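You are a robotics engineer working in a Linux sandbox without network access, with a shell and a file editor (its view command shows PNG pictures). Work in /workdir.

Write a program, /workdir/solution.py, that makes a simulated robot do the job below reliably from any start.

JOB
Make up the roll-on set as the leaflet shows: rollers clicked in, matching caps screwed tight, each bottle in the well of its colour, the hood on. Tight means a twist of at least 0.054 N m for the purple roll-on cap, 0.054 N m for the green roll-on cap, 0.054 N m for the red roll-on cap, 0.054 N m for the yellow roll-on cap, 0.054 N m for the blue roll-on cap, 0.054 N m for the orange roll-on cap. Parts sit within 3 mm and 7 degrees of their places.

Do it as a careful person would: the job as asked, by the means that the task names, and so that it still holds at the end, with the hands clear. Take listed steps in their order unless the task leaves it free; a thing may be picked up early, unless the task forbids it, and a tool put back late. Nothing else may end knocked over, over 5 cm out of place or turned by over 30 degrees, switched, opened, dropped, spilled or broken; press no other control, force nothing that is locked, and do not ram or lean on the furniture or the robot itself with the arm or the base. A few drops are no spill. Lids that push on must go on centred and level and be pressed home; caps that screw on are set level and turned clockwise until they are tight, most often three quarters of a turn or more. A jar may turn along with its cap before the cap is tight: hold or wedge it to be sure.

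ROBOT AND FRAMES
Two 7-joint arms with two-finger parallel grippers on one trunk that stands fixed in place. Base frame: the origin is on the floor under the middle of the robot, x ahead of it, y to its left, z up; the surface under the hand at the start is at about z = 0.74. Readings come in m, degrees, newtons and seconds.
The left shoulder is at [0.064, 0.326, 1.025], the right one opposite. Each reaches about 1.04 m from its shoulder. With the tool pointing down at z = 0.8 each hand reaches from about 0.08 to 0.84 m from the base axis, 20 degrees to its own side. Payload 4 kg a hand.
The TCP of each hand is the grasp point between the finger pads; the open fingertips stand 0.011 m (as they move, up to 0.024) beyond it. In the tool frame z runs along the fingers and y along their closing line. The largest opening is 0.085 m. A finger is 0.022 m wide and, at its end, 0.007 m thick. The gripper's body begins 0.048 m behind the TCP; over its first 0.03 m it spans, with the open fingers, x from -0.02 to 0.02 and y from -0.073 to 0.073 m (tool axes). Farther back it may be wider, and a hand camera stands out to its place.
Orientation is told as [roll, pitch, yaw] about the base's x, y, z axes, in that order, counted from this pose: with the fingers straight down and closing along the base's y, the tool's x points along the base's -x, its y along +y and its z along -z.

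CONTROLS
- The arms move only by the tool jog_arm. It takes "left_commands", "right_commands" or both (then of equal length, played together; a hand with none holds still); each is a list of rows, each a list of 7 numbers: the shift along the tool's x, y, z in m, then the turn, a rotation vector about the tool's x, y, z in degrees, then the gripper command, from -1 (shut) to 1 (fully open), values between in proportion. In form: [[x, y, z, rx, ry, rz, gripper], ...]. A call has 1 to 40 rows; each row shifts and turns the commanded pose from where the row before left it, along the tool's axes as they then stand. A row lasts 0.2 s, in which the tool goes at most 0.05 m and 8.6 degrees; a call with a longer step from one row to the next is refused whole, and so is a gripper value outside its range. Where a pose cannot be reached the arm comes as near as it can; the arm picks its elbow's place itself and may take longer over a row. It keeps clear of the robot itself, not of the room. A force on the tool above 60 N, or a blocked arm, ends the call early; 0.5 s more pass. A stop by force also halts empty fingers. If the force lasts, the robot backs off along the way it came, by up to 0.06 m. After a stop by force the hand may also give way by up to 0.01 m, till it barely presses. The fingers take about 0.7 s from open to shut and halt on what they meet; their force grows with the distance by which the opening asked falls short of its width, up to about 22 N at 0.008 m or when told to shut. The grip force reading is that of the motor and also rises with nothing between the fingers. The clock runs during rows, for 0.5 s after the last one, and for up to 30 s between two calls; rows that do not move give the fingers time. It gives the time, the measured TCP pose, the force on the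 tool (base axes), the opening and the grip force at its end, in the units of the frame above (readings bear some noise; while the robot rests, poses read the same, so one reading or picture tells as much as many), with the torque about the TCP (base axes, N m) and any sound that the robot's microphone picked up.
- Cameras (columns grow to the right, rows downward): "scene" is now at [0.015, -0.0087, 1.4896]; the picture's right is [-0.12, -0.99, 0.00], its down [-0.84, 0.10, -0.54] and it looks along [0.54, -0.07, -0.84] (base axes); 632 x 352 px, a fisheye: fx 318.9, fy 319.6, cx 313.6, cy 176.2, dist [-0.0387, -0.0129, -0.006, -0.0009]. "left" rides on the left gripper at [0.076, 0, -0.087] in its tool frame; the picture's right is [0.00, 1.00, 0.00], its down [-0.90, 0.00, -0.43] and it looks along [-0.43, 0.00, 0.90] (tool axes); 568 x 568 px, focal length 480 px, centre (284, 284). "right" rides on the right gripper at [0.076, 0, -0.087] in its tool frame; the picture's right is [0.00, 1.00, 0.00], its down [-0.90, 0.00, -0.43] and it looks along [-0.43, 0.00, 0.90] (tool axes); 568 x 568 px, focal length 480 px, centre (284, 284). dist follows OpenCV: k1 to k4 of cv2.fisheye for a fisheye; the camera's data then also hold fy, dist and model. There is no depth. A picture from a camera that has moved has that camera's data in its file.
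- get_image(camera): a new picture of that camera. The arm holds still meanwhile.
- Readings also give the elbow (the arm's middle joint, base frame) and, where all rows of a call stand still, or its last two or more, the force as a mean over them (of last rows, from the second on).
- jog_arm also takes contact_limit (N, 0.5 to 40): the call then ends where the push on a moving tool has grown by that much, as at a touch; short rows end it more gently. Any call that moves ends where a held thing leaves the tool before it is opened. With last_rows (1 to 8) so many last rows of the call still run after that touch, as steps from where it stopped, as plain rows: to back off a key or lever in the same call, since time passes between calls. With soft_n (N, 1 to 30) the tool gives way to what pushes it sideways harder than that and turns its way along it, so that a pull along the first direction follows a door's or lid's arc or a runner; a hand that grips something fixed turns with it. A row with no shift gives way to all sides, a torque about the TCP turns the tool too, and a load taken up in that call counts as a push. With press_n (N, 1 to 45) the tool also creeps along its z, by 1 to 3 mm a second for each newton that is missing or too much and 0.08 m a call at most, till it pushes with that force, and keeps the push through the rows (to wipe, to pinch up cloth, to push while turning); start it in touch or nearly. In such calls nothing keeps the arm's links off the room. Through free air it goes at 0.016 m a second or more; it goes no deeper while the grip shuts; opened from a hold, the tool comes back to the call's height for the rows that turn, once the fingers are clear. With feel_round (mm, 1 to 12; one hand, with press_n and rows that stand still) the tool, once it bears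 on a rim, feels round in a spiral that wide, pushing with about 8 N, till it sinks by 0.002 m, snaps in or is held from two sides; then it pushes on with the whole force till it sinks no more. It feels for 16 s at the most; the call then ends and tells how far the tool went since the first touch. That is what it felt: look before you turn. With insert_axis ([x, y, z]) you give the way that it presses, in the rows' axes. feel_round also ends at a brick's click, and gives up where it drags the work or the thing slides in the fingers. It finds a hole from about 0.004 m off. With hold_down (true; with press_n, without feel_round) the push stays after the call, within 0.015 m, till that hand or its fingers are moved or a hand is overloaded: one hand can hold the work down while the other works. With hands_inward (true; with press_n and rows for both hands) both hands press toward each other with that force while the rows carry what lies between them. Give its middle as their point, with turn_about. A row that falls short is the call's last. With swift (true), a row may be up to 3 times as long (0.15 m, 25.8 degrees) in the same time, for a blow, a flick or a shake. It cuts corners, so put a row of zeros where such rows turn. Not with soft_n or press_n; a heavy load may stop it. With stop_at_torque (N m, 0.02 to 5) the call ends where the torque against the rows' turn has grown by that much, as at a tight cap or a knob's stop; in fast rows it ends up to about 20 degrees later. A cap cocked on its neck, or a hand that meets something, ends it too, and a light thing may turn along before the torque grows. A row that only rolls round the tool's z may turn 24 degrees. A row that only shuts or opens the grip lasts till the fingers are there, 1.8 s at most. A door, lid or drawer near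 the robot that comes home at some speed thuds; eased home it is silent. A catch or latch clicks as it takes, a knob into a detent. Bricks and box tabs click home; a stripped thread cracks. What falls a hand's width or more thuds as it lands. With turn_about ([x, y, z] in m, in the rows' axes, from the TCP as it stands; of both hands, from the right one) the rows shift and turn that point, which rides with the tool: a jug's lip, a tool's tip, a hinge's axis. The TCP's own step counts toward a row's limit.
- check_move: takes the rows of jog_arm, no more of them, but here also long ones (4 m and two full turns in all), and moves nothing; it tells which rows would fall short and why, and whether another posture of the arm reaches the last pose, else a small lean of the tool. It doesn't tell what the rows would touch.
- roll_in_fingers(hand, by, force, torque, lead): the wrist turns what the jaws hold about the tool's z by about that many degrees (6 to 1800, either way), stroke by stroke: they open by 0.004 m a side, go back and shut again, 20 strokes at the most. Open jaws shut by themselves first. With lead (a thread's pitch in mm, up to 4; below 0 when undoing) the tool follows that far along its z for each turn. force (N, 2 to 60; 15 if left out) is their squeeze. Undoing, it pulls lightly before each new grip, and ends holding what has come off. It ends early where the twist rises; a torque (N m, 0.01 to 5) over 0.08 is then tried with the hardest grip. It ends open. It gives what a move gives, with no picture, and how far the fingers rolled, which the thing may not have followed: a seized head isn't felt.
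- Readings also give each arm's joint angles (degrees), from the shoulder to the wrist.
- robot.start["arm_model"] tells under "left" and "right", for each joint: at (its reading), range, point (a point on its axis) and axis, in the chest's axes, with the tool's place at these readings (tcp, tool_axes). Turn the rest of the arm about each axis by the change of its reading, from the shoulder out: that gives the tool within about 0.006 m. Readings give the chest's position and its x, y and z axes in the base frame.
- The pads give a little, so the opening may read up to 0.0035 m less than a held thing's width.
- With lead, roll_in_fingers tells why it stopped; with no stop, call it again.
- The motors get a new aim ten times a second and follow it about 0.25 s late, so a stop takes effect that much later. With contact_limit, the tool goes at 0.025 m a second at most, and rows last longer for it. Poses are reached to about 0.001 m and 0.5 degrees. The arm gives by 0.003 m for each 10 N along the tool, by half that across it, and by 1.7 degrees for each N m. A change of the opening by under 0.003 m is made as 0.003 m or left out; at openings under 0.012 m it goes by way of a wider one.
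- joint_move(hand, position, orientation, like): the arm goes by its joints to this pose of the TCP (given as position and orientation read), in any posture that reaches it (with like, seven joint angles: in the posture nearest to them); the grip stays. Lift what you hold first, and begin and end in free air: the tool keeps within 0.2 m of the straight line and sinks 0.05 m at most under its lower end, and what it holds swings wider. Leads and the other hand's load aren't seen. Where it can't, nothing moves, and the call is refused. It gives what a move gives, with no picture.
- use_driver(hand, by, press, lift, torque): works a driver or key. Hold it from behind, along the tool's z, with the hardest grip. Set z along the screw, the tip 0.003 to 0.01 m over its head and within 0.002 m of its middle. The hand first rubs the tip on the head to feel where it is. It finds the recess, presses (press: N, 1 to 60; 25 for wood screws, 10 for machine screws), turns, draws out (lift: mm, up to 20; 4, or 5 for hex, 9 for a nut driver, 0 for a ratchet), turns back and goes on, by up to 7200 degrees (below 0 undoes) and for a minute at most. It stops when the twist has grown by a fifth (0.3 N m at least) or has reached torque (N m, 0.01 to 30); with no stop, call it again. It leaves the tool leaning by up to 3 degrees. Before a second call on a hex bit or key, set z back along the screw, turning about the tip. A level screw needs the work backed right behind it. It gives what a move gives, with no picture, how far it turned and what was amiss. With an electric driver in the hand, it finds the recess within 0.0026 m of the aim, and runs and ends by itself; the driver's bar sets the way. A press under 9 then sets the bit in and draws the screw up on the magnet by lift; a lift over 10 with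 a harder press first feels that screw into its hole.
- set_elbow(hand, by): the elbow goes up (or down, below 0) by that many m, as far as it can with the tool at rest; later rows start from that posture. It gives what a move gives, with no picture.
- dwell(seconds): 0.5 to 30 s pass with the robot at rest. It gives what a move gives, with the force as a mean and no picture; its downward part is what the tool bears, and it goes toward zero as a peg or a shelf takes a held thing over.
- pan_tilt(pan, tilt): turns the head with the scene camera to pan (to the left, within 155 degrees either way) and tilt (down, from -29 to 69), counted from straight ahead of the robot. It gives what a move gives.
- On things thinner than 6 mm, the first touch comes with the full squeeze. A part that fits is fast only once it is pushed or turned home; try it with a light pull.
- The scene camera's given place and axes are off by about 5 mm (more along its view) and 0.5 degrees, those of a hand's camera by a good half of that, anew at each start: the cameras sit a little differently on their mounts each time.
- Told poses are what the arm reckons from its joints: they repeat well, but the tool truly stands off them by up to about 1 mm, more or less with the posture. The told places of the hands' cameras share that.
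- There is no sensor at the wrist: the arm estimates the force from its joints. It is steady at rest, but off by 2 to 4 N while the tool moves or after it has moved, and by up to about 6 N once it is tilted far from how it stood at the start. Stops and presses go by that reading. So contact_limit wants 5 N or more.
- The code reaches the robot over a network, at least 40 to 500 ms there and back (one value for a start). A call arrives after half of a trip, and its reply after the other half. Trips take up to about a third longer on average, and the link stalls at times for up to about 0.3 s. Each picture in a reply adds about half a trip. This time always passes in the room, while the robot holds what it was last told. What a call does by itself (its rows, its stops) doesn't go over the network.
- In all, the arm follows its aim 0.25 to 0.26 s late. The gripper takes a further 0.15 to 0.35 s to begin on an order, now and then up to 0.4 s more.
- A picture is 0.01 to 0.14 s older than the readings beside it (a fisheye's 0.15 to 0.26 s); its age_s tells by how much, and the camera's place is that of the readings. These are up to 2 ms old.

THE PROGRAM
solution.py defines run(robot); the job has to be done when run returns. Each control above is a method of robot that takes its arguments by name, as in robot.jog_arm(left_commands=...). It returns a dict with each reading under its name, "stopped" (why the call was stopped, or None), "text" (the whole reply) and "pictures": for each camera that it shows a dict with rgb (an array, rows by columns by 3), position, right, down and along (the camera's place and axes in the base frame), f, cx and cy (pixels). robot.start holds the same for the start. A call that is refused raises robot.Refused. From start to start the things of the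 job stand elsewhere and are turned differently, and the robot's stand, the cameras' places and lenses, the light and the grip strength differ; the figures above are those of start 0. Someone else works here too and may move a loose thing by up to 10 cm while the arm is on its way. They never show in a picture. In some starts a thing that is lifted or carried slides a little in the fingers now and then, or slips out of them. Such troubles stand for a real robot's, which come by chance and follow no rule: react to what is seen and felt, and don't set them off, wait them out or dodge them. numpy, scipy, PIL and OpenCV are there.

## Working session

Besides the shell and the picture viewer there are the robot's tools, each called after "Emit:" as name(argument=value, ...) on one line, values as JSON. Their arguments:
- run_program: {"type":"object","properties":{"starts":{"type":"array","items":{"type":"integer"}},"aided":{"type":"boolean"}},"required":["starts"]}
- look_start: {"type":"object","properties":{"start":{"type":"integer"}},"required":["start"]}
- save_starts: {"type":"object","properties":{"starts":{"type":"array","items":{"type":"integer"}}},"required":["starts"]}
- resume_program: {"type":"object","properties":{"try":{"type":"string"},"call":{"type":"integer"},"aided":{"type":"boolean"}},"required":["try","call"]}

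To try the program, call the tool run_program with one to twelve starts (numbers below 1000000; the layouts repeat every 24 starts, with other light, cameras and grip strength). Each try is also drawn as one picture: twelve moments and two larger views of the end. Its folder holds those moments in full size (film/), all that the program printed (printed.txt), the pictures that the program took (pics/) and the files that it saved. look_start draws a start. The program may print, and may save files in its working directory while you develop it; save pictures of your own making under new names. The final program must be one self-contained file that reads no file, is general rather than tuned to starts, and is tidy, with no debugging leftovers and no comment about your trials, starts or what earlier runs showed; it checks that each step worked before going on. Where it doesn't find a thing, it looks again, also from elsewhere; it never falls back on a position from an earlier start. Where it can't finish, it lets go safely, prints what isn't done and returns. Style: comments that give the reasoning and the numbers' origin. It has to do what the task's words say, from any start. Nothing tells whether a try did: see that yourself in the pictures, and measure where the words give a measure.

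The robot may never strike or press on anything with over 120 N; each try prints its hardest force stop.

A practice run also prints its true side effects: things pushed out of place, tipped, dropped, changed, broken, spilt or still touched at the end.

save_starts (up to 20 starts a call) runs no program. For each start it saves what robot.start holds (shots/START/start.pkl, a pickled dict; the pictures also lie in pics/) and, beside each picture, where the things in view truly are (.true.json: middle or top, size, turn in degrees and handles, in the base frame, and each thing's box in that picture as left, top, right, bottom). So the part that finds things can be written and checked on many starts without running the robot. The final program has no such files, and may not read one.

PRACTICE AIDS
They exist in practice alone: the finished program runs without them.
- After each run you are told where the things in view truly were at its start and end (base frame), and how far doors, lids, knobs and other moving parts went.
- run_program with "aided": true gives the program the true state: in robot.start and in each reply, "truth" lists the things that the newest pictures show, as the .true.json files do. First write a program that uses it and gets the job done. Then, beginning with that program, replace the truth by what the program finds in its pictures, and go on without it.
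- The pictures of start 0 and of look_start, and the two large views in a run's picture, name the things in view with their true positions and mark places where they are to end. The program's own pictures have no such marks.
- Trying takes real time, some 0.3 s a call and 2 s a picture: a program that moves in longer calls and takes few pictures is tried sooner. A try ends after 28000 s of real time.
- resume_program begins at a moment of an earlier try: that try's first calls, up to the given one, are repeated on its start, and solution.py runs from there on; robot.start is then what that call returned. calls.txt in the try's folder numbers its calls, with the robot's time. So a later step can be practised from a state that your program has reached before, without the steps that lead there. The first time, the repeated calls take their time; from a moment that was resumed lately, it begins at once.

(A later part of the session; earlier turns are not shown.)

```bash
cd /workdir; sed -n 1,300p src/60_job.py
```

```text
# ---------------------------------------------------------------- the job

# A cap that rests on its thread has its open end this far above the bottle's bottom; two turns take it 5 mm down.
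CAP_REST, CAP_TRAVEL, THREAD_PITCH = 0.0575, 0.005, 2.6
# The job asks for 0.054 N m. The wrist's reading is rough, so nearly twice that is given.
TIGHT = 0.1
# A bottle is lifted this far in its well while its cap is turned: the fingers, 9 mm down on the cap,
# then pass over the caps beside it.
LIFT, CAP_GRIP = 0.015, 0.009
# A true part's outline has a contrast of 0.35 or more.
SEEN = 0.25
# A plan that costs this much has a finger within 2 mm of something, or a joint at its end.
AWKWARD = 10.0
# What it costs to move a thing twice.
DETOUR = 4.0


class Job:
    def __init__(self, robot):
        self.link, self.room = Link(robot), Room()
        self.arms = [Arm(self.link, self.room, name) for name in ("left", "right")]
        self.arms[0].other, self.arms[1].other = self.arms[::-1]
        self.wells = {}
        self.surveys = 0
        self.shake = 0.0
        # Places where a close look did not find the part that was thought to be there.
        self.doubts = []

    def need(self, kind, colour=None):
        thing = self.room.one(kind, colour)
        if thing is None:
            raise Trouble(f"the {Thing(kind, None, colour)} is nowhere to be seen")
        return thing

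    def besides(self, *things):
        """All other parts but those in the hands."""
        return [t for t in self.room.things if t not in things and t not in [arm.load for arm in self.arms]]

    # ------------------------------------------------------------ taking stock

    def sweep(self):
        """Overlapping views straight down on the table, each time from other places."""
        views, axes = [], tool_axes(0, 25.5)
        aside = level_way(137.5 * self.surveys) * 0.035 * (self.surveys > 0)
        self.surveys += 1
        for arm, ys in zip(self.arms, ((0.36, 0.22, 0.08), (-0.47, -0.33, -0.19, -0.05))):
            arm.other.park()
            arm.open(FULL_OPENING)
            shots = []
            for row, x in enumerate((0.39, 0.555, 0.72)):
                for y in ys[::(-1) ** row]:
                    arm.travel(Pose(aside + [x, y, TABLE + 0.38] - axes @ arm.camera.mount.p, axes))
                    shots.append((arm.picture(), arm.pose))
            if arm.camera.wood is None:
                calibrate(arm.camera, shots)
            views += [View(rgb, arm.camera, tool, arm.camera.blind(FULL_OPENING)) for rgb, tool in shots]
        return views

    def find_set(self, views):
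        """Finds the set again."""
        room, plinth = self.room, self.room.fitted("plinth")
        sighting = Sighting(facing(views, plinth.middle, 4), SHAPES["plinth"], "walnut", self.besides(plinth))
        found = sighting.refine(plinth.pose, 0.008, 3.0)
        if sighting.contrast(found) < SEEN * 0.6:
            matches = find_box(views, "plinth", [])
            if not matches:
                raise Trouble("the plinth is nowhere to be seen")
            found = max(matches, key=lambda match: match[1])[0].pose
        room.move_set(level_motion(plinth.pose, found))

    def missed(self, views):
        """The parts that are not seen at their places in the set."""
        for thing in self.room.things:
            if thing.fitted and thing.kind in ROUND:
                near = facing(views, thing.middle, 6)
                if thing.kind == "bottle":
                    colour, shown = label_colour(near, thing)
                    seen = colour == thing.colour and shown > 0.05
                else:
                    sighting = sight_of(near[:4], thing, [])
                    seen = thing.fast or sighting.contrast(sighting.refine(thing.pose, 0.003, 0.0)) > SEEN * 0.6
                if not seen:
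                    yield thing

    def take_stock(self, views):
        """Finds every part that is not in the set, and maps what else is on the table.
        A part that is missed in the set counts as out of it only if it is found elsewhere."""
        room = self.room
        room.things = [thing for thing in room.things if thing.fitted]
        room.table = table_cells(views)
        missed = list(self.missed(views))

        def trust(match):
            return match[1] * 0.6 ** sum(np.linalg.norm(match[0].middle - place) < 0.01 for place in self.doubts)

        def keep(find, kind, colour=None, count=1):
            wanted = count - len(room.all(kind, colour))
            doubtful = [thing for thing in missed if thing in room.all(kind, colour)]
            for thing, score in sorted(find(wanted + len(doubtful)) if wanted or doubtful else [], key=trust, reverse=True):
                apart = all(np.linalg.norm(thing.middle - other.middle) > 0.01 for other in room.things)
                if score > SEEN and apart and thing.colour == colour and wanted + len(doubtful) > 0:
                    room.things.append(thing)
                    wanted -= 1
                    if wanted < 0:
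                        room.things.remove(doubtful.pop())
                        wanted = 0

        for kind in ("block", "plinth", "hood"):
            keep(lambda _: find_box(views, kind, room.things), kind)
        for colour in COLOURS:
            keep(lambda count: find_round(views, "cap", colour, room.things, count), "cap", colour)
        bottles = functools.cache(lambda: find_round(views, "bottle", None, room.things, 7 - len(room.all("bottle"))))
        for colour in COLOURS:
            keep(lambda _: bottles(), "bottle", colour)
        keep(lambda count: find_round(views, "roller", None, room.things, count), "roller", count=len(COLOURS))
        room.set_heights(foreign_heights(views, room.things))

    def survey(self):
        views = self.sweep()
        if self.room.fitted("plinth"):
            self.find_set(views)
        self.take_stock(views)
        self.need("hood")
        self.need("plinth").fitted = True

    # ------------------------------------------------------------ taking and putting

    def locate(self, thing, views):
        """Measures a loose part again from close by. A lying one may have rolled or turned a little,
        and a roller's ends are told apart more surely from there."""
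        sighting = sight_of(views, thing, self.room.things)
        found = sighting.refine(thing.pose, 0.006, 12.0 if thing.lies else 2.0 * (thing.kind in BOXES), 0.0006)
        if thing.lies and (thing.kind == "roller" or sighting.contrast(found) < 2 * SEEN):
            afresh = Thing(thing.kind, found, thing.colour)
            if rest_on_table(views, afresh, self.besides(thing)) > sighting.contrast(found) + 0.03:
                found, thing.lead = afresh.pose, 0.0
        seen = sighting.contrast(found) > SEEN * 0.8
        if thing.kind == "bottle":
            # In front of the plinth or behind the hood its outline is weak; from straight above its label does not show.
            colour, shown = label_colour(views, Thing("bottle", found))
            seen = seen or shown > 0.35 if colour == thing.colour else seen and shown < 0.1
        if not seen:
            self.doubts.append(thing.middle)
            raise Trouble(f"the {thing} is not where it was")
        thing.pose = found
        if thing.kind == "cap":
            self.weigh_ends(thing, open_end_lead(views, thing))

    @staticmethod
    def weigh_ends(cap, lead):
        """Adds what a view says about a cap's ends to what was known, and turns its pose over if that tips the scale."""
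        cap.lead += lead
        if cap.lead < 0:
            cap.pose, cap.lead = turned_over(cap), -cap.lead

    def orient(self, arm, thing):
        """From above, a lying cap's ends look alike and the block's labels do not show: it takes a slanting look."""
        arm.other.park()
        if thing.kind == "block":
            choices = [[(thing.pose.yaw + side + off, tilt, 0.24) for off in (0, 25, -25) for tilt in (60, -10, 50, 0)]
                       for side in (90, 270)]
            views = [view for view in (arm.view_of(thing.middle, choice) for choice in choices) if view]
            self.locate(thing, views)
            self.wells, thing.lead = read_block(views, thing), 1.0
        else:
            axis = heading_of(thing.pose.R[:, 2])
            view = arm.view_of(thing.middle, [(axis + side, tilt, 0.18) for tilt in (-5, 55, 5, 45) for side in (0, 180)])
            if view:
                self.locate(thing, [view])

    def pick_up(self, plan):
        """Takes the plan's thing; false if it turns out to lie another way than was planned for."""
        arm, grip, thing = plan.arm, plan.grip, plan.thing
        arm.other.park()
        arm.open(grip.opening)
        planned, lay = grip.pose(), thing.lies
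        self.locate(thing, arm.view_pair(planned, thing.pose.apply(np.vstack(SHAPES[thing.kind])), planned.R[:, 1]))
        tool = grip.pose()
        if tool is None or thing.lies != lay or tool.R[:, 1] @ planned.R[:, 1] < math.cos(math.radians(15)):
            return False
        arm.step_over(tool + -0.06 * tool.R[:, 2])
        arm.feel_along(tool, tool.R[:, 2], 0.03)
        if thing.lies:
            # An error in height would become one sideways when the part is set upright.
            thing.pose = thing.pose + UP * (arm.feel_table() + ROUND[thing.kind][0] - thing.pose.p[2])
            tool = grip.pose()
            arm.jog(tool)
        arm.shut()
        if not GRIPS[thing.kind][0] - 0.003 < arm.width < grip.width + 0.003:
            raise Trouble(f"the fingers did not get the {thing}")
        # The pads square the part and bring it to their middle.
        grasp = as_held(thing, tool) + tool.R.T @ (tool.p - arm.pose.p) * [1, 0, 1]
        arm.load, arm.grasp, arm.taken_at, arm.held_width = thing, grasp, arm.pose, arm.width
        arm.shift(UP * 0.03, step=0.01)
        return True

    def let_go(self, arm):
        arm.open(min(FULL_OPENING, arm.width + RELEASE))
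        arm.jog(arm.chain.within_reach(arm.pose + -0.05 * arm.pose.R[:, 2]), step=0.01)

    def put_down(self, arm, tool):
        """Sets the load on the table, with the tool at about this pose; it may have slid down in the fingers."""
        arm.travel(arm.chain.within_reach(tool + UP * 0.03))
        for _ in range(2):
            arm.jog(tool + -0.002 * UP, step=0.003, contact_limit=6)
        self.let_go(arm)

    def free_places(self, thing):
        """Roomy poses on the table: for the hood out of the hands' way to the set, for the rest well within reach."""
        room = self.room
        lane = self.need("plinth").pose.apply(lattice((-0.16, 0.16), (-0.4, 0.0), (0.02, 0.02), 0.04))
        places = []
        for (x, y, _), heading in itertools.product(lattice((0.36, 0.72), (-0.44, 0.36), (0, 0), 0.04), (0, 45, 90, -45)):
            if thing.kind in ("roller", "cap"):
                pose = lying(x, y, TABLE + ROUND[thing.kind][0], heading)
            else:
                pose = standing(x, y, TABLE, heading)
            points = pose.apply(thing.points())
            if all(room.on_table(points + 0.04 * way) for way in ring(1.0, 0, 4)):
                worth = min(room.clearance(points, [thing]), 0.07)
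                if thing.kind == "hood":
                    worth += min(Thing("hood", pose).distance(lane).min(), 0.06) - 0.01 * np.linalg.norm(pose.p - thing.pose.p)
                else:
                    worth -= 0.1 * abs(x - 0.5) + 0.02 * abs(y)
                places.append((worth, pose))
        best = [pose for _, pose in sorted(places, key=lambda place: -place[0])[:12]]
        return best + [Pose(pose.p, turn("z", 180) @ pose.R) for pose in best]

    def plan_aside(self, thing):
        return plan_move(self.arms, thing, self.free_places(thing), (), self.shake, fetch=True)

    def put_aside(self, plan):
        if self.pick_up(plan):
            self.put_down(plan.arm, plan.goal @ plan.arm.grasp.inverse())

    def drag(self, thing):
        """Draws a part out of a corner where no grip gets at it."""
        cost, arm, tool, pull = plan_drag(self.arms, thing)
        if self.make_room(cost, lambda: plan_drag(self.arms, thing)[0]):
            return
        if cost == math.inf:
            raise Trouble(f"no hand can bring the {thing} to its place")
        arm.other.park()
        arm.shut()
        before = thing.pose
        self.locate(thing, arm.view_pair(tool, before.apply(np.vstack(SHAPES[thing.kind])), tool.R[:, 1]))
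        tool = tool + (thing.pose.p - before.p)
        arm.step_over(tool + -0.06 * tool.R[:, 2])
        arm.feel_along(tool + UP * 0.006, tool.R[:, 2], 0.03)
        for _ in range(2):
            arm.jog(tool + -0.002 * UP, step=0.001, contact_limit=5)
        # The arm gives by 2 to 3 mm under the 8 N that the fingertips are to press with.
        arm.run_rows([[*tool.R.T @ move, 0, 0, 0] for move in [-0.002 * UP] + [pull / 12] * 12 + [UP * 0.005] * 4])
        thing.pose = thing.pose + pull

    def make_room(self, cost, cost_of_step, beside=()):
        """Moves the hood, or a loose part beside the given things, if an awkward step gets easier by that;
        tells whether it did."""
        if cost < AWKWARD:
            return False
        room, best = self.room, None
        for thing in [thing for thing in room.things if not thing.fitted]:
            gaps = [np.linalg.norm(thing.middle - other.middle) for other in beside if other is not thing]
            if thing.kind == "hood" or min(gaps, default=1) < 0.07:
                room.things.remove(thing)
                without = cost_of_step() + DETOUR
                room.things.append(thing)
                if without < cost:
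                    plan = self.plan_aside(thing)
                    if without + plan.cost < cost:
                        best, cost = plan, without + plan.cost
        if best:
            self.put_aside(best)
        return best is not None

    # ------------------------------------------------------------ fitting parts into the set

    def seat(self, kind, colour):
        """The pose that a part has in the set."""
        plinth = self.need("plinth").pose
        if kind in BOXES:
            return plinth + UP * ((BLOCK_SEAT if kind == "block" else HOOD_SEAT) - TABLE)
        if kind == "bottle":
            return plinth @ Pose([self.wells[colour], 0, BOTTLE_SEAT - TABLE])
        return self.room.fitted("bottle", colour).pose + UP * (BOTTLE_HEIGHT if kind == "roller" else CAP_REST)

    @staticmethod
    def sight(arm, tool, shape, cue, pose, others=(), rise=0.0005):
        """Looks at one feature of the set from near the tool's pose; gives the feature's pose."""
        whole = shape is SHAPES["plinth"]
        across, apart = (pose.R @ [0.8, 0.6, 0], 0.14) if whole else (tool.R[:, 1], 0.07)
        sighting = Sighting(arm.view_pair(tool, pose.apply(np.vstack(shape)), across, apart), shape, cue, others)
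        found = sighting.refine(pose, 0.007, 3.0 * whole, rise)
        if sighting.contrast(found) < SEEN * 0.6:
            raise Trouble("the set is not where it was")
        return found

    def align_set(self, arm, tool, shape, cue, pose, others=()):
        """Moves the whole set with one feature that is seen from close by; gives that motion."""
        motion = level_motion(pose, self.sight(arm, tool, shape, cue, pose, others))
```

```bash
cd /workdir; sed -n 301,600p src/60_job.py; cat tools/dev.py
```

```text
        self.room.move_set(motion)
        return motion

    def aim_ahead(self, plan):
        """The block and the hood hide the plinth's ends from the hand that holds them, so it looks beforehand.
        Both ends show only to a camera that faces across the plinth."""
        plinth = self.need("plinth")
        plan.arm.other.park()
        hover = Pose([*plinth.pose.p[:2], TABLE + 0.11], tool_axes(plinth.pose.yaw + 90, 15))
        plan.goal = self.align_set(plan.arm, hover, SHAPES["plinth"], "walnut", plinth.pose, self.besides(plinth)) @ plan.goal

    def aim(self, arm, goal, colour):
        """Looks at the place that the load goes to; gives the goal as it is seen now."""
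        room, kind = self.room, arm.load.kind
        tool = goal @ arm.grasp.inverse() + UP * FITS[kind][0]
        if kind == "bottle":
            return self.align_set(arm, tool, WELL, "dark", goal, [t for t in room.all("bottle") if t.fitted]) @ goal
        if kind in ROUND:
            return self.align_set(arm, tool, NECK, "dark", room.fitted("bottle", colour).pose, room.all("roller", colour)) @ goal
        plinth = room.one("plinth")
        views = arm.view_pair(tool, plinth.pose.apply(plinth.points()), goal.R[:, 1], 0.12)
        if kind == "block":
            shown = Sighting(views, SHAPES["plinth"], "walnut", self.besides(plinth)).contrast(plinth.pose)
        else:
            # Through the hood, the caps show better than the plinth.
            shown = mean_of(np.array([view.at(cap.colour, cap.middle[None]) for cap in room.all("cap") for view in views]), empty=1.0)
        if shown < SEEN * 0.6:
            raise Trouble("the set is not where it was")
        return goal

    @staticmethod
    def touch_down(arm, tool, entry, low_enough):
        """Lowers the load till it touches, and gives how far above the tool's pose that is.
        The force reading is rough, so a touch that is too high counts only if it comes twice."""
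        arm.creep(tool + UP * (entry + 0.003))
        for _ in range(2):
            arm.jog(tool + -0.004 * UP, step=0.002, contact_limit=6)
            if arm.pose.p[2] - tool.p[2] < low_enough:
                break
        return arm.pose.p[2] - tool.p[2]

    def lower(self, arm, goal):
        """Sets the load in. Where it ends too high, it is tried again further and further to each side,
        and a box also turned a little. If it ends only a little too high wherever it is tried, it is in."""
        entry, sure, likely = FITS[arm.load.kind]
        tool = goal @ arm.grasp.inverse()
        aside = level_way(heading_of(tool.R[:, 1])) * 0.0012
        tools = [tool + np.cross(aside, UP) * ahead + aside * sideways for ahead, sideways in SEARCH]
        if arm.load.kind in BOXES:
            # This turn moves its ends by one step.
            tools[5:5] = [Pose(tool.p, turn("z", angle) @ tool.R) for angle in (0.6, -0.6, 1.2, -1.2)]
        heights = []
        for trial in tools:
            heights.append(self.touch_down(arm, trial, entry, sure))
            if heights[-1] < sure:
                return
            arm.shift(UP * 0.008, step=0.004)
            if len(heights) >= 7 and min(heights) < likely:
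                if self.touch_down(arm, tools[np.argmin(heights)], entry, likely) < likely:
                    return
                break
        arm.jog(Pose(arm.pose.p * [1, 1, 0] + UP * (tool.p[2] + entry + 0.012), tool.R), step=0.01)
        raise Trouble(f"the {arm.load} does not go in")

    def set_in(self, arm, goal, colour):
        thing, snaps = arm.load, self.link.snaps
        arm.step_over(goal @ arm.grasp.inverse() + UP * (FITS[thing.kind][0] + 0.012))
        if thing.kind == "cap":
            # Held upright, a cap shows the camera its top in full light: that settles which end is up.
            lead = open_end_lead([arm.look(at_load=True)], Thing("cap", SLIDING @ arm.grasp))
            if lead < -0.3:
                self.put_down(arm, arm.taken_at)
                return self.weigh_ends(thing, -thing.lead - 2)
        self.lower(arm, goal)
        self.let_go(arm)
        thing.pose, thing.colour, thing.fitted = goal, colour, True
        thing.fast = thing.kind == "roller" and self.link.snaps > snaps

    def plan_fit(self, things, goals, skip):
        """The easiest way to bring one of the things to its place, if need be by way of a roomy spot."""
        best = Plan()
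        for thing in things:
            if best.cost > DETOUR:
                best = min(best, plan_move(self.arms, thing, goals, skip, self.shake))
        for thing in things:
            if best.cost > AWKWARD:
                aside = self.plan_aside(thing)
                if aside.cost < best.cost:
                    place, thing.pose = thing.pose, aside.goal
                    aside.cost += DETOUR + plan_move(self.arms, thing, goals, skip, self.shake).cost
                    thing.pose = place
                    best = min(best, aside)
        return best

    def fit(self, kind, colour):
        """Brings one part to its place, or first does what that needs: a closer look, or making room."""
        room, seat = self.room, self.seat(kind, colour)
        goals = [seat, seat @ standing(0, 0, 0, 180)] if kind == "hood" else [seat]
        below = [thing for thing in room.things if thing.fitted and (thing.colour == colour or kind in BOXES)]
        things = [thing for thing in room.all(kind) if not thing.fitted and thing.colour in (None, colour)]
        if not things:
            raise Trouble(f"the {Thing(kind, None, colour)} is nowhere to be seen")
        if things[0].lead < 0.1 and (kind == "block" or kind == "cap" and things[0].lies):
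            self.orient(self.arms[int(things[0].middle[1] < 0)], things[0])
        plan = self.plan_fit(things, goals, below)
        if kind != "hood" and self.make_room(plan.cost, lambda: self.plan_fit(things, goals, below).cost, things):
            return
        if plan.cost == math.inf:
            return self.drag(things[-1])
        if plan.aside:
            return self.put_aside(plan)
        if kind in BOXES:
            self.aim_ahead(plan)
        if self.pick_up(plan):
            self.set_in(plan.arm, self.aim(plan.arm, plan.goal, colour), colour)

    # ------------------------------------------------------------ making parts fast

    def level_pose(self, arm, point, tilt, opening, skip):
        """The best pose for a level hand that has a point 7 mm behind its fingertips, where the fingers are thin
        enough to go between the bottles. Room is made for it if need be."""
        poses = [Pose(point - level_way(heading) * 0.017, tool_axes(heading, tilt)) for heading in range(-90, 91, 5)]

        def costs():
            return [ending_cost(arm, pose, opening, skip) for pose in poses]

        self.make_room(min(costs()), lambda: min(costs()))
        if min(costs()) == math.inf:
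            raise Trouble(f"the {arm.name} hand does not get at the set")
        return poses[np.argmin(costs())]

    def press(self, kind, colour):
        """Presses a roller's ball with the side of the shut fingers. It snaps in at about 19 N."""
        roller = self.room.fitted(kind, colour)
        skip = [roller, self.room.fitted("bottle", colour)]
        arm = min(self.arms, key=lambda arm: np.linalg.norm(arm.pose.p - roller.pose.p))
        pose = self.level_pose(arm, roller.pose.p + UP * (ROUND[kind][2] + 0.011), 90, 0.0, skip)
        arm.other.park()
        arm.travel(pose + UP * 0.02)
        arm.shut()
        arm.creep(pose + UP * 0.005)
        snaps = self.link.snaps
        for force in (24, 34):
            arm.jog(pose + -0.035 * UP, step=0.0015, contact_limit=force)
            arm.jog(pose + UP * 0.005, step=0.005)
            if self.link.snaps > snaps:
                roller.fast = True
                break
        arm.shift(UP * 0.02)
        if not roller.fast:
            raise Trouble(f"the {roller} did not snap in")

    def turning_plan(self, bottle):
        """The arm that turns a bottle's cap, its pose, and how the other hand moves the bottle for that.
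        A hand that points straight down does not reach a far set, so the lifted bottle is then leaned
        toward the robot, about the middle of what stays in the well."""
        pivot = Pose(bottle.pose.p + UP * (WELL_DEPTH - LIFT) / 2, self.need("plinth").pose.R)
        height = CAP_REST + ROUND["cap"][2] - CAP_GRIP + tip_length(GRIPS["cap"][0])
        for lean in range(0, 17, 2):
            motion = (pivot + UP * LIFT) @ Pose([0, 0, 0], turn("x", lean)) @ pivot.inverse()
            choices = []
            for arm, heading in itertools.product(self.arms, range(0, 360, 15)):
                pose = motion @ Pose(bottle.pose.p + UP * height, tool_axes(heading))
                joints, stretch = arm.chain.posture(pose), arm.chain.stretch(pose + UP * 0.03)
                if joints is not None and stretch < arm.chain.reach - 0.006:
                    choices.append((arm.chain.strain(joints) + (joints[6] / 40) ** 2 + stretch * 50, arm, pose))
            if choices:
                return *min(choices, key=lambda choice: choice[0])[1:], lean, motion
        raise Trouble(f"no hand gets above the {bottle}")

    def screw(self, arm, tool, cap, rest):
        """Turns a cap till it is tight. The tool's pose is the one for a cap that still rests on its thread."""
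        def seen_at(sunk):
            # From above, its rounded edge makes a cap seem 1 mm lower than it is.
            return self.sight(arm, tool, SHAPES["cap"], cap.colour, rest + -sunk * axis, rise=0.004).p + 0.001 * axis

        axis = rest.R[:, 2]
        arm.open(0.028)
        grip = tool + (seen_at(cap.sunk) - rest.p)
        arm.step_over(grip + -0.03 * grip.R[:, 2])
        arm.feel_along(grip, grip.R[:, 2], 0.025)
        if cap.cocked:
            self.link.call("roll_in_fingers", hand=arm.name, by=-360, force=15, lead=-THREAD_PITCH)
        # The first stop may be a catch in the thread; a second one at once shows that the cap is fast.
        stops = 0
        for _ in range(6):
            stopped = self.link.call("roll_in_fingers", hand=arm.name, by=360, force=15, torque=TIGHT, lead=THREAD_PITCH)["stopped"]
            stops = stops + 1 if "torque" in (stopped or "") else 0
            if stops == 2 or stopped and not stops:
                break
        arm.order = arm.width
        arm.jog(arm.chain.within_reach(arm.pose + -0.04 * grip.R[:, 2]), step=0.01)
        # A cap that is fast too high up is cocked. One that seems too low has slid down with
        # its bottle, and the other hand's pads may have pinched it.
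        # The height is seen within 1 mm; one that stays the same try after try is more and more likely to be right.
        above, allowed = CAP_TRAVEL + (seen_at(CAP_TRAVEL) - rest.p) @ axis, 0.0027 + self.shake * 0.0003
        cap.sunk = CAP_TRAVEL - np.clip(above, 0, CAP_TRAVEL)
        cap.cocked = stops == 2 and above > allowed
        if stops < 2 or abs(above) > allowed:
            raise Trouble(f"the {cap} does not come tight")

    def tighten(self, kind, colour):
        """One hand holds the bottle from the front while the other turns the cap from above."""
        room = self.room
        bottle, cap = room.fitted("bottle", colour), room.fitted(kind, colour)
        turner, _, lean, _ = self.turning_plan(bottle)
        holder = turner.other
        skip = [thing for thing in room.things if thing.fitted and thing.colour == colour] + [room.one("block")]
        # At this height the pads are 3 mm above the block and 4 mm under the tight cap. The hand points down
        # by 8 degrees to clear the table, or so that the lean brings it to nearly level.
        hold = self.level_pose(holder, bottle.pose.p + UP * (0.036 + lean * 0.0001), min(82, 88 - lean), 0.027, skip)
        turner.park()
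        holder.open(0.027)
        hold = self.align_set(holder, hold, SHAPES[kind], colour, cap.pose) @ hold
        holder.step_over(hold + -0.06 * hold.R[:, 2])
        holder.feel_along(hold, hold.R[:, 2], 0.04)
        holder.shut()
        if abs(holder.width - GRIPS["bottle"][0]) > 0.003:
            raise Trouble(f"the fingers did not get the {bottle}")
        _, above, _, motion = self.turning_plan(bottle)
        try:
            holder.jog(hold + UP * LIFT * 0.8, step=0.003)
            for _ in range(2):
                holder.jog(motion @ hold, step=0.002)
            self.screw(turner, above, cap, motion @ self.seat(kind, colour))
            cap.fast = True
        finally:
            cap.pose = self.seat(kind, colour) + -UP * (CAP_TRAVEL if cap.fast else cap.sunk)
            turner.park()
            holder.jog(hold + UP * LIFT * 0.8, step=0.002)
            for _ in range(2):
                holder.jog(hold, step=0.002, contact_limit=6)
            self.let_go(holder)

    # ------------------------------------------------------------ the order of work

    def open_steps(self):
        """What is still to do, in the leaflet's order."""
        row = sorted(COLOURS, key=lambda colour: self.wells.get(colour, 0))
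        steps = [("fit", "block", None)] + [("fit", "bottle", colour) for colour in row]
        steps += [(action, "roller", colour) for colour in row for action in ("fit", "press")]
        steps += [(action, "cap", colour) for action in ("fit", "tighten") for colour in row]
        steps += [("fit", "hood", None)]
        parts = [self.room.fitted(kind, colour) for _, kind, colour in steps]
        return [step for step, part in zip(steps, parts) if not (part and (step[0] == "fit" or part.fast))]

    def back_off(self):
        """Puts what a hand holds back where it came from, and draws both hands out of the work."""
        for arm in sorted(self.arms, key=lambda arm: -arm.pose.p[2]):
            try:
                if arm.load:
                    self.put_down(arm, arm.taken_at)
                elif arm.pose.p[2] < TABLE + 0.13:
                    self.let_go(arm)
                arm.park()
            except Trouble as trouble:
                print(trouble)

    def work(self):
        tries, failures, surveyed = collections.Counter(), collections.Counter(), False
        while self.open_steps():
            step = action, kind, colour = self.open_steps()[0]
            tries[step] += 1
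            if failures[step] > 5 or tries[step] > 16:
                break
            self.shake = 2.0 * failures[step]
            try:
                if surveyed:
                    getattr(self, action)(kind, colour)
                else:
                    self.survey()
                surveyed = True
            except Trouble as trouble:
                print(f"{trouble}; looking again")
                failures[step] += 1
                surveyed = False
                self.back_off()
        self.back_off()
        for action, kind, colour in self.open_steps():
            print(f"not done: {action} the {Thing(kind, None, colour)}")


def run(robot):
    Job(robot).work()


# ======================= development wrapper (never part of the final file)
import pickle as _pk, time as _tm, traceback as _tb, sys as _sys
np.set_printoptions(precision=1, suppress=True, linewidth=200)
_run = run; _T0 = _tm.time()
def _truth(r):
    T = (r.get('truth') if isinstance(r, dict) else None) or []
    return T['things'] if isinstance(T, dict) else T
class _Rec:
    def __init__(s, robot):
        s._r = robot; s.Refused = robot.Refused; s.start = robot.start; s.n = 0; s.log = open('log.pkl', 'wb'); s.truth = []; s.t = 0
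        _pk.dump(('start', {}, robot.start), s.log)
    def __getattr__(s, name):
        def f(**k):
            s.n += 1
            try: r = getattr(s._r, name)(**k)
            except s.Refused as e:
                _pk.dump((name, k, str(e)), s.log); raise
            _pk.dump((name, k, r), s.log); s.log.flush()
            if name == 'get_image': s.truth = _truth(r)
            s.t = r.get('t', s.t)
            heard = [l for l in r['text'].split('\n') if 'heard' in l]
            if r.get('stopped') and (k.get('contact_limit') or 9) > 6 or heard or name == 'roll_in_fingers':
                h = k.get('hand') or ('left' if 'left_commands' in k else 'right')
                _note('     [%d %s] %s %s z=%.4f F=%s %s' % (s.n, name, (r.get('stopped') or '')[:90], heard or '', r[h + '_position'][2], r[h + '_wrist_force'], r.get('fingers rolled', '')))
            return r
        return f
_NOTES = None
def _note(text):
    global _NOTES
    _NOTES = _NOTES or open('notes.txt', 'w')
    _NOTES.write(text + '\n'); _NOTES.flush()
_KEY = {'block': 'well block', 'roller': 'insert', 'cap': 'roll-on cap', 'bottle': 'roll-on bottle', 'hood': 'display hood', 'plinth': 'plinth'}
def _err(thing, pose=None):
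    t = Thing(thing.kind, pose or thing.pose)
    c = [x for x in REC.truth if _KEY[t.kind] in x['name']]
    if not c: return ''
    x = min(c, key=lambda x: np.linalg.norm(x['centre'] - t.middle))
    e = 1000 * (t.middle - x['centre'])
    return 'err %s' % e + (' yaw %.1f' % (wrap(2 * (t.pose.yaw - x['yaw'])) / 2) if t.kind in BOXES else ' h %.0f' % wrap(heading_of(t.pose.R[:, 2]) - x['yaw']) if t.lies and t.kind == 'cap' else '') + ' tilt %s' % x.get('tilt')
def _hook(cls, name, after=None, before=None):
    f = getattr(cls, name)
    def g(self, *a, **k):
        if before: before(self, *a, **k)
        r = f(self, *a, **k)
        if after: after(self, r, *a, **k)
        return r
    g.__name__ = name
    setattr(cls, name, g)
for _n in ('fit', 'press', 'tighten', 'survey'):
    if hasattr(Job, _n): _hook(Job, _n, before=lambda s, *a, _n=_n, **k: _note('%s %s  (call %d, t=%.0f, real %.0f, cpu %.0f)' % (_n, ' '.join(map(str, a[:2])), REC.n, REC.t, _tm.time() - _T0, _tm.process_time())))
_hook(Job, 'take_stock', lambda s, r, *a: _note('  stock ' + ', '.join('%s(%.3f,%.3f%s)' % (t, *t.middle[:2], 'L' * int(t.lies)) for t in s.room.things if not t.fitted)))
_hook(Job, 'pick_up', before=lambda s, p: _note('  plan%s %s (%.3f,%.3f) %s %s cost %.1f' % (' ASIDE (%.2f,%.2f)' % tuple(p.goal.p[:2]) if p.aside else '', p.thing, *p.thing.middle[:2], p.arm.name, (p.grip.turned, p.grip.tilt, p.grip.roll), p.cost)))
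_hook(Arm, 'feel_table', lambda s, r: _note('  table [%d] %.1f (vision %.1f)' % (REC.n, 1000 * (r - TABLE), _LAST[0])))
_LAST = [0]
_hook(Job, 'locate', lambda s, r, t, v: _LAST.__setitem__(0, 1000 * (t.pose.p[2] - TABLE - ROUND[t.kind][0] * t.lies) if t.kind in ROUND else 0))
_hook(Job, 'locate', lambda s, r, t, v: _note('  locate [%d] %s contrast %.2f %s' % (REC.n, t, sight_of(v, t, s.room.things).contrast(t.pose), _err(t))))
_VP = []; _missed = Job.missed
_oel = open_end_lead
def open_end_lead(views, cap):
    r = _oel(views, cap)
    if len(views) < 3: _note('  lead %.2f' % r)
    return r
_hook(Arm, 'view_pair', lambda s, r, *a: _VP.__setitem__(slice(None), r))
def _al(arm, tool, shape, cue, pose, others=(), rise=0.0005):
    p = _sight(arm, tool, shape, cue, pose, others, rise); r = level_motion(pose, p); kind = 'plinth' if shape is SHAPES['plinth'] else 'bottle' if shape is NECK else 'cap' if shape is SHAPES['cap'] else None
    _note('  align [%d] moved %s yaw %.2f contrast %.2f %s' % (REC.n, 1000 * (p.p - pose.p), r.yaw, Sighting(_VP, shape, cue, others).contrast(p), _err(Thing(kind, p)) if kind else _err(arm.room.one('block'), r @ arm.room.one('block').pose)))
    return p
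_sight = Job.sight; Job.sight = staticmethod(_al)
def _lk(s, r, at_load=False):
    if at_load and s.load:
        sg = sight_of([r], s.load, []); e = SLIDING @ s.grasp; f = sg.refine(e, 0.004, 10.0); d = SLIDING.inverse() @ f
        _note('  inhand [%d] w=%.4f c0 %.2f c %.2f shift %s spin %.1f | %s' % (REC.n, s.width, sg.contrast(e), sg.contrast(f), 1000 * (d.apply(sg.middle) - s.grasp.apply(sg.middle)), wrap(heading_of((f.R @ e.R.T)[:, 0])), _err(s.load, s.pose @ s.grasp)))
_hook(Arm, 'look', _lk)
_hook(Job, 'missed', before=lambda s, v: _note('  missed %s' % [str(t) for t in _missed(s, v)]))
_td = Job.touch_down
def _tdn(arm, tool, *a):
    r = _td(arm, tool, *a); _note('  down [%d] %.1f' % (REC.n, 1000 * r)); return r
Job.touch_down = staticmethod(_tdn)
_hook(Job, 'drag', before=lambda s, t: _note('  DRAG %s' % t))
_hook(Job, 'lower', lambda s, r, arm, goal, *a: _note('  lowered [%d] %s' % (REC.n, 1000 * (arm.pose.p - (goal @ arm.grasp.inverse()).p))))
_ti = Trouble.__init__
def _tr(self, *a): _note('  !! [%d] %s' % (REC.n, a[0])); _ti(self, *a)
Trouble.__init__ = _tr
def _state(job):
    return dict(things=job.room.things, foreign=job.room.foreign, table=job.room.table, wells=job.wells, cams=[(a.camera.mount.p, a.camera.mount.R, a.camera.wood) for a in job.arms])
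def _save(job, *a, **k):
    st = _state(job); st['things'] = [dict(t.__dict__, pose=(t.pose.p, t.pose.R)) for t in st['things']]
    if _save.last is not st['foreign']: _save.last = st['foreign']; _save.n = REC.n; np.save('foreign%d.npy' % REC.n, st['foreign'].astype(np.float16))
    st['foreign'] = 'foreign%d.npy' % _save.n
    _pk.dump(st, open('state%d.pkl' % REC.n, 'wb'))
_save.last = None
for _n in ('fit', 'press', 'tighten'): _hook(Job, _n, before=_save)
def _restore(job, path):
    st = _pk.load(open(path, 'rb')); room = job.room
    for d in st['things']:
        t = Thing(d['kind'], None); t.__dict__.update(d); t.pose = Pose(*d['pose']); room.things.append(t)
    room.foreign = np.load(path.rsplit('/', 1)[0] + '/' + st['foreign']).astype(np.float32); room.table = st['table']; job.wells = st['wells']
    for a, (p, R, w) in zip(job.arms, st['cams']): a.camera.mount = Pose(p, R); a.camera.wood = w
_SAID = []
_print = print
def print(*a): _SAID.append(' '.join(map(str, a))); _note('  > ' + _SAID[-1])
def run(robot):
    global REC
    REC = _Rec(robot)
    try: _run(REC)
    except Exception: _note(_tb.format_exc()); _print(_tb.format_exc()[-200:])
    _print('calls', REC.n, '|', ' | '.join([x[:40] for x in _SAID if 'not done' not in x][:6] + [x for x in _SAID if 'not done' in x][:1]))
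```

Emit:
run_program(starts=[0,1,6,8], aided=true)

```text
start 0: the program ran to its end; ended at 3614 s after 1627 calls; force stops 0; side effects: none; picture: runs/023_start0/film.png
truly, at the start (base frame, m): dark wooden plinth middle [0.635, 0.033, 0.747], turned -80.0 degrees; bamboo well block middle [0.381, -0.014, 0.755], turned 92.0 degrees; purple lavender roll-on bottle middle [0.491, 0.045, 0.771], turned -160.0 degrees; green tea tree roll-on bottle middle [0.746, 0.183, 0.771], turned 131.0 degrees; red rosehip roll-on bottle middle [0.657, 0.281, 0.771], turned -136.0 degrees; yellow chamomile roll-on bottle middle [0.559, -0.008, 0.771], turned -81.0 degrees; blue juniper roll-on bottle middle [0.515, 0.149, 0.771], turned 110.0 degrees; orange neroli roll-on bottle middle [0.714, 0.243, 0.771], turned 38.0 degrees; clear display hood middle [0.748, 0.01, 0.794], turned -94.0 degrees; white roller insert middle [0.764, -0.155, 0.747], turned 47.0 degrees; white roller insert middle [0.674, -0.119, 0.746], turned -174.0 degrees; white roller insert middle [0.609, -0.114, 0.746], turned 29.0 degrees; white roller insert middle [0.39, -0.17, 0.746], turned 80.0 degrees; white roller insert middle [0.784, -0.239, 0.746], turned 87.0 degrees; white roller insert middle [0.493, 0.091, 0.747], turned -102.0 degrees; purple roll-on cap middle [0.457, -0.225, 0.75], turned 156.0 degrees
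truly, at the end (base frame, m): dark wooden plinth middle [0.638, 0.034, 0.747], turned -80.0 degrees; bamboo well block middle [0.638, 0.034, 0.762], turned -80.0 degrees; purple lavender roll-on bottle middle [0.624, 0.12, 0.788], turned -61.0 degrees; green tea tree roll-on bottle middle [0.63, 0.085, 0.788], turned 177.0 degrees; red rosehip roll-on bottle middle [0.635, 0.05, 0.788], turned -41.0 degrees; yellow chamomile roll-on bottle middle [0.641, 0.017, 0.788], turned 21.0 degrees; blue juniper roll-on bottle middle [0.647, -0.018, 0.788], turned -153.0 degrees; orange neroli roll-on bottle middle [0.653, -0.053, 0.788], turned 134.0 degrees; clear display hood middle [0.638, 0.033, 0.808], turned -80.0 degrees; purple roll-on cap middle [0.624, 0.12, 0.822], turned -170.0 degrees; green roll-on cap middle [0.63, 0.085, 0.822], turned -164.0 degrees; red roll-on cap middle [0.635, 0.05, 0.822], turned -176.0 degrees; yellow roll-on cap middle [0.641, 0.017, 0.822], turned -167.0 degrees; blue roll-on cap middle [0.647, -0.018, 0.822], turned -171.0 degrees; orange roll-on cap middle [0.653, -0.053, 0.822], turned 172.0 degrees; black spray button middle [0.522, -0.52, 0.746], turned -90.0 degrees
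calls 1627 | no hand can bring the roller to its plac | no hand can bring the roller to its plac | the roller is not where it was; looking

start 1: the program ran to its end; ended at 1354 s after 551 calls; force stops 0; side effects: none; picture: runs/023_start1/film.png
truly, at the start (base frame, m): dark wooden plinth middle [0.7, -0.075, 0.747], turned -92.0 degrees; bamboo well block middle [0.576, 0.002, 0.755], turned 89.0 degrees; purple lavender roll-on bottle middle [0.603, 0.142, 0.771], turned 79.0 degrees; green tea tree roll-on bottle middle [0.465, 0.119, 0.771], turned 58.0 degrees; red rosehip roll-on bottle middle [0.729, 0.137, 0.771], turned 123.0 degrees; yellow chamomile roll-on bottle middle [0.487, 0.05, 0.771], turned -125.0 degrees; blue juniper roll-on bottle middle [0.65, 0.227, 0.771], turned -28.0 degrees; orange neroli roll-on bottle middle [0.616, 0.313, 0.771], turned -132.0 degrees; clear display hood middle [0.789, -0.021, 0.794], turned -90.0 degrees; white roller insert middle [0.573, -0.157, 0.746], turned 108.0 degrees; white roller insert middle [0.568, -0.319, 0.746], turned 30.0 degrees; white roller insert middle [0.545, -0.219, 0.746], turned 145.0 degrees; white roller insert middle [0.619, -0.281, 0.746], turned -94.0 degrees; white roller insert middle [0.762, -0.275, 0.746], turned -50.0 degrees; white roller insert middle [0.509, -0.123, 0.746], turned 146.0 degrees; purple roll-on cap middle [0.59, -0.203, 0.75], turned 139.0 degrees
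truly, at the end (base frame, m): dark wooden plinth middle [0.7, -0.075, 0.747], turned -92.0 degrees; bamboo well block middle [0.576, 0.002, 0.755], turned 89.0 degrees; purple lavender roll-on bottle middle [0.603, 0.142, 0.771], turned 79.0 degrees; green tea tree roll-on bottle middle [0.465, 0.119, 0.771], turned 58.0 degrees; red rosehip roll-on bottle middle [0.729, 0.137, 0.771], turned 123.0 degrees; yellow chamomile roll-on bottle middle [0.487, 0.05, 0.771], turned -125.0 degrees; blue juniper roll-on bottle middle [0.65, 0.227, 0.771], turned -28.0 degrees; orange neroli roll-on bottle middle [0.616, 0.313, 0.771], turned -132.0 degrees; clear display hood middle [0.789, -0.021, 0.794], turned -90.0 degrees; white roller insert middle [0.568, -0.319, 0.746], turned 30.0 degrees; white roller insert middle [0.509, -0.123, 0.746], turned 146.0 degrees; purple roll-on cap middle [0.59, -0.203, 0.75], turned 139.0 degrees; green roll-on cap middle [0.636, 0.099, 0.75], turned -135.0 degrees; red roll-on cap middle [0.523, 0.114, 0.75], turned -57.0 degrees; blue roll-on cap middle [0.512, -0.064, 0.75], turned -153.0 degrees; orange roll-on cap middle [0.804, 0.123, 0.75], turned -43.0 degrees
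calls 551 | the block's labels cannot be read; looki | the block's labels cannot be read; looki | the block's labels cannot be read; looki | the block's labels cannot be read; looki | the block's labels cannot be read; looki | the block's labels cannot be read; looki | not done: fit the block

start 6: the program ran to its end; ended at 2737 s after 1329 calls; force stops 0; side effects: none; picture: runs/023_start6/film.png
truly, at the start (base frame, m): dark wooden plinth middle [0.734, -0.067, 0.747], turned -91.0 degrees; bamboo well block middle [0.539, -0.098, 0.755], turned -155.0 degrees; purple lavender roll-on bottle middle [0.846, 0.126, 0.771], turned -168.0 degrees; green tea tree roll-on bottle middle [0.606, 0.151, 0.771], turned 118.0 degrees; red rosehip roll-on bottle middle [0.56, 0.054, 0.771], turned 176.0 degrees; yellow chamomile roll-on bottle middle [0.641, 0.272, 0.771], turned -145.0 degrees; blue juniper roll-on bottle middle [0.5, 0.264, 0.771], turned -115.0 degrees; orange neroli roll-on bottle middle [0.616, -0.01, 0.771], turned -178.0 degrees; clear display hood middle [0.832, -0.12, 0.794], turned -88.0 degrees; white roller insert middle [0.646, -0.282, 0.747], turned 128.0 degrees; white roller insert middle [0.648, -0.342, 0.746], turned -122.0 degrees; white roller insert middle [0.524, -0.278, 0.746], turned 168.0 degrees; white roller insert middle [0.621, -0.442, 0.746], turned -50.0 degrees; white roller insert middle [0.627, -0.192, 0.746], turned -12.0 degrees; white roller insert middle [0.755, -0.223, 0.746], turned -14.0 degrees; purple roll-on cap middle [0.56, -0.326, 0.75], turned -134.0 degrees
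truly, at the end (base frame, m): dark wooden plinth middle [0.735, -0.067, 0.747], turned -92.0 degrees; bamboo well block middle [0.735, -0.067, 0.762], turned -92.0 degrees; yellow chamomile roll-on bottle middle [0.734, -0.084, 0.788], turned -146.0 degrees; blue juniper roll-on bottle middle [0.733, -0.119, 0.788], turned -127.0 degrees; orange neroli roll-on bottle middle [0.733, -0.154, 0.788], turned -90.0 degrees; clear display hood middle [0.735, -0.067, 0.808], turned -91.0 degrees; yellow roll-on cap middle [0.734, -0.084, 0.822], turned 178.0 degrees; blue roll-on cap middle [0.733, -0.119, 0.822], turned 178.0 degrees; orange roll-on cap middle [0.733, -0.154, 0.822], turned 176.0 degrees; white neck ring middle [0.645, -0.495, 0.756], turned -90.0 degrees; ring rest middle [0.645, -0.495, 0.748], turned -90.0 degrees
calls 1329 | the fingers did not get the roller; look

start 8: the program ran to its end; ended at 2666 s after 1330 calls; force stops 0; side effects: none; picture: runs/023_start8/film.png
truly, at the start (base frame, m): dark wooden plinth middle [0.689, 0.025, 0.747], turned -96.0 degrees; bamboo well block middle [0.604, 0.002, 0.755], turned -93.0 degrees; purple lavender roll-on bottle middle [0.428, 0.082, 0.771], turned 45.0 degrees; green tea tree roll-on bottle middle [0.746, 0.372, 0.771], turned 78.0 degrees; red rosehip roll-on bottle middle [0.555, 0.279, 0.771], turned 54.0 degrees; yellow chamomile roll-on bottle middle [0.613, 0.285, 0.771], turned 72.0 degrees; blue juniper roll-on bottle middle [0.594, 0.162, 0.771], turned 66.0 degrees; orange neroli roll-on bottle middle [0.779, 0.271, 0.771], turned -161.0 degrees; clear display hood middle [0.782, -0.012, 0.794], turned -87.0 degrees; white roller insert middle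 [0.572, -0.136, 0.746], turned 164.0 degrees; white roller insert middle [0.728, -0.127, 0.746], turned 24.0 degrees; white roller insert middle [0.601, -0.203, 0.746], turned -141.0 degrees; white roller insert middle [0.78, -0.154, 0.746], turned 162.0 degrees; white roller insert middle [0.532, -0.091, 0.746], turned 68.0 degrees; white roller insert middle [0.424, -0.098, 0.746], turned -110.0 degrees; purple roll-on cap middle [0.394, -0.261, 0.75], turned 55.0 degrees
truly, at the end (base frame, m): dark wooden plinth middle [0.692, 0.022, 0.747], turned -95.0 degrees; bamboo well block middle [0.692, 0.022, 0.762], turned -95.0 degrees; yellow chamomile roll-on bottle middle [0.691, 0.004, 0.788], turned 163.0 degrees; blue juniper roll-on bottle middle [0.688, -0.03, 0.788], turned 69.0 degrees; orange neroli roll-on bottle middle [0.685, -0.066, 0.788], turned 136.0 degrees; clear display hood middle [0.693, 0.022, 0.808], turned 85.0 degrees; yellow roll-on cap middle [0.691, 0.004, 0.822], turned -178.0 degrees; blue roll-on cap middle [0.688, -0.03, 0.822], turned 177.0 degrees; orange roll-on cap middle [0.685, -0.066, 0.822], turned 177.0 degrees; tall gold cap middle [0.595, -0.58, 0.757], turned -90.0 degrees; ring rest middle [0.595, -0.395, 0.748], turned -90.0 degrees; purple scent flask middle [0.65, -0.48, 0.779], turned -90.0 degrees
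calls 1330 |
```

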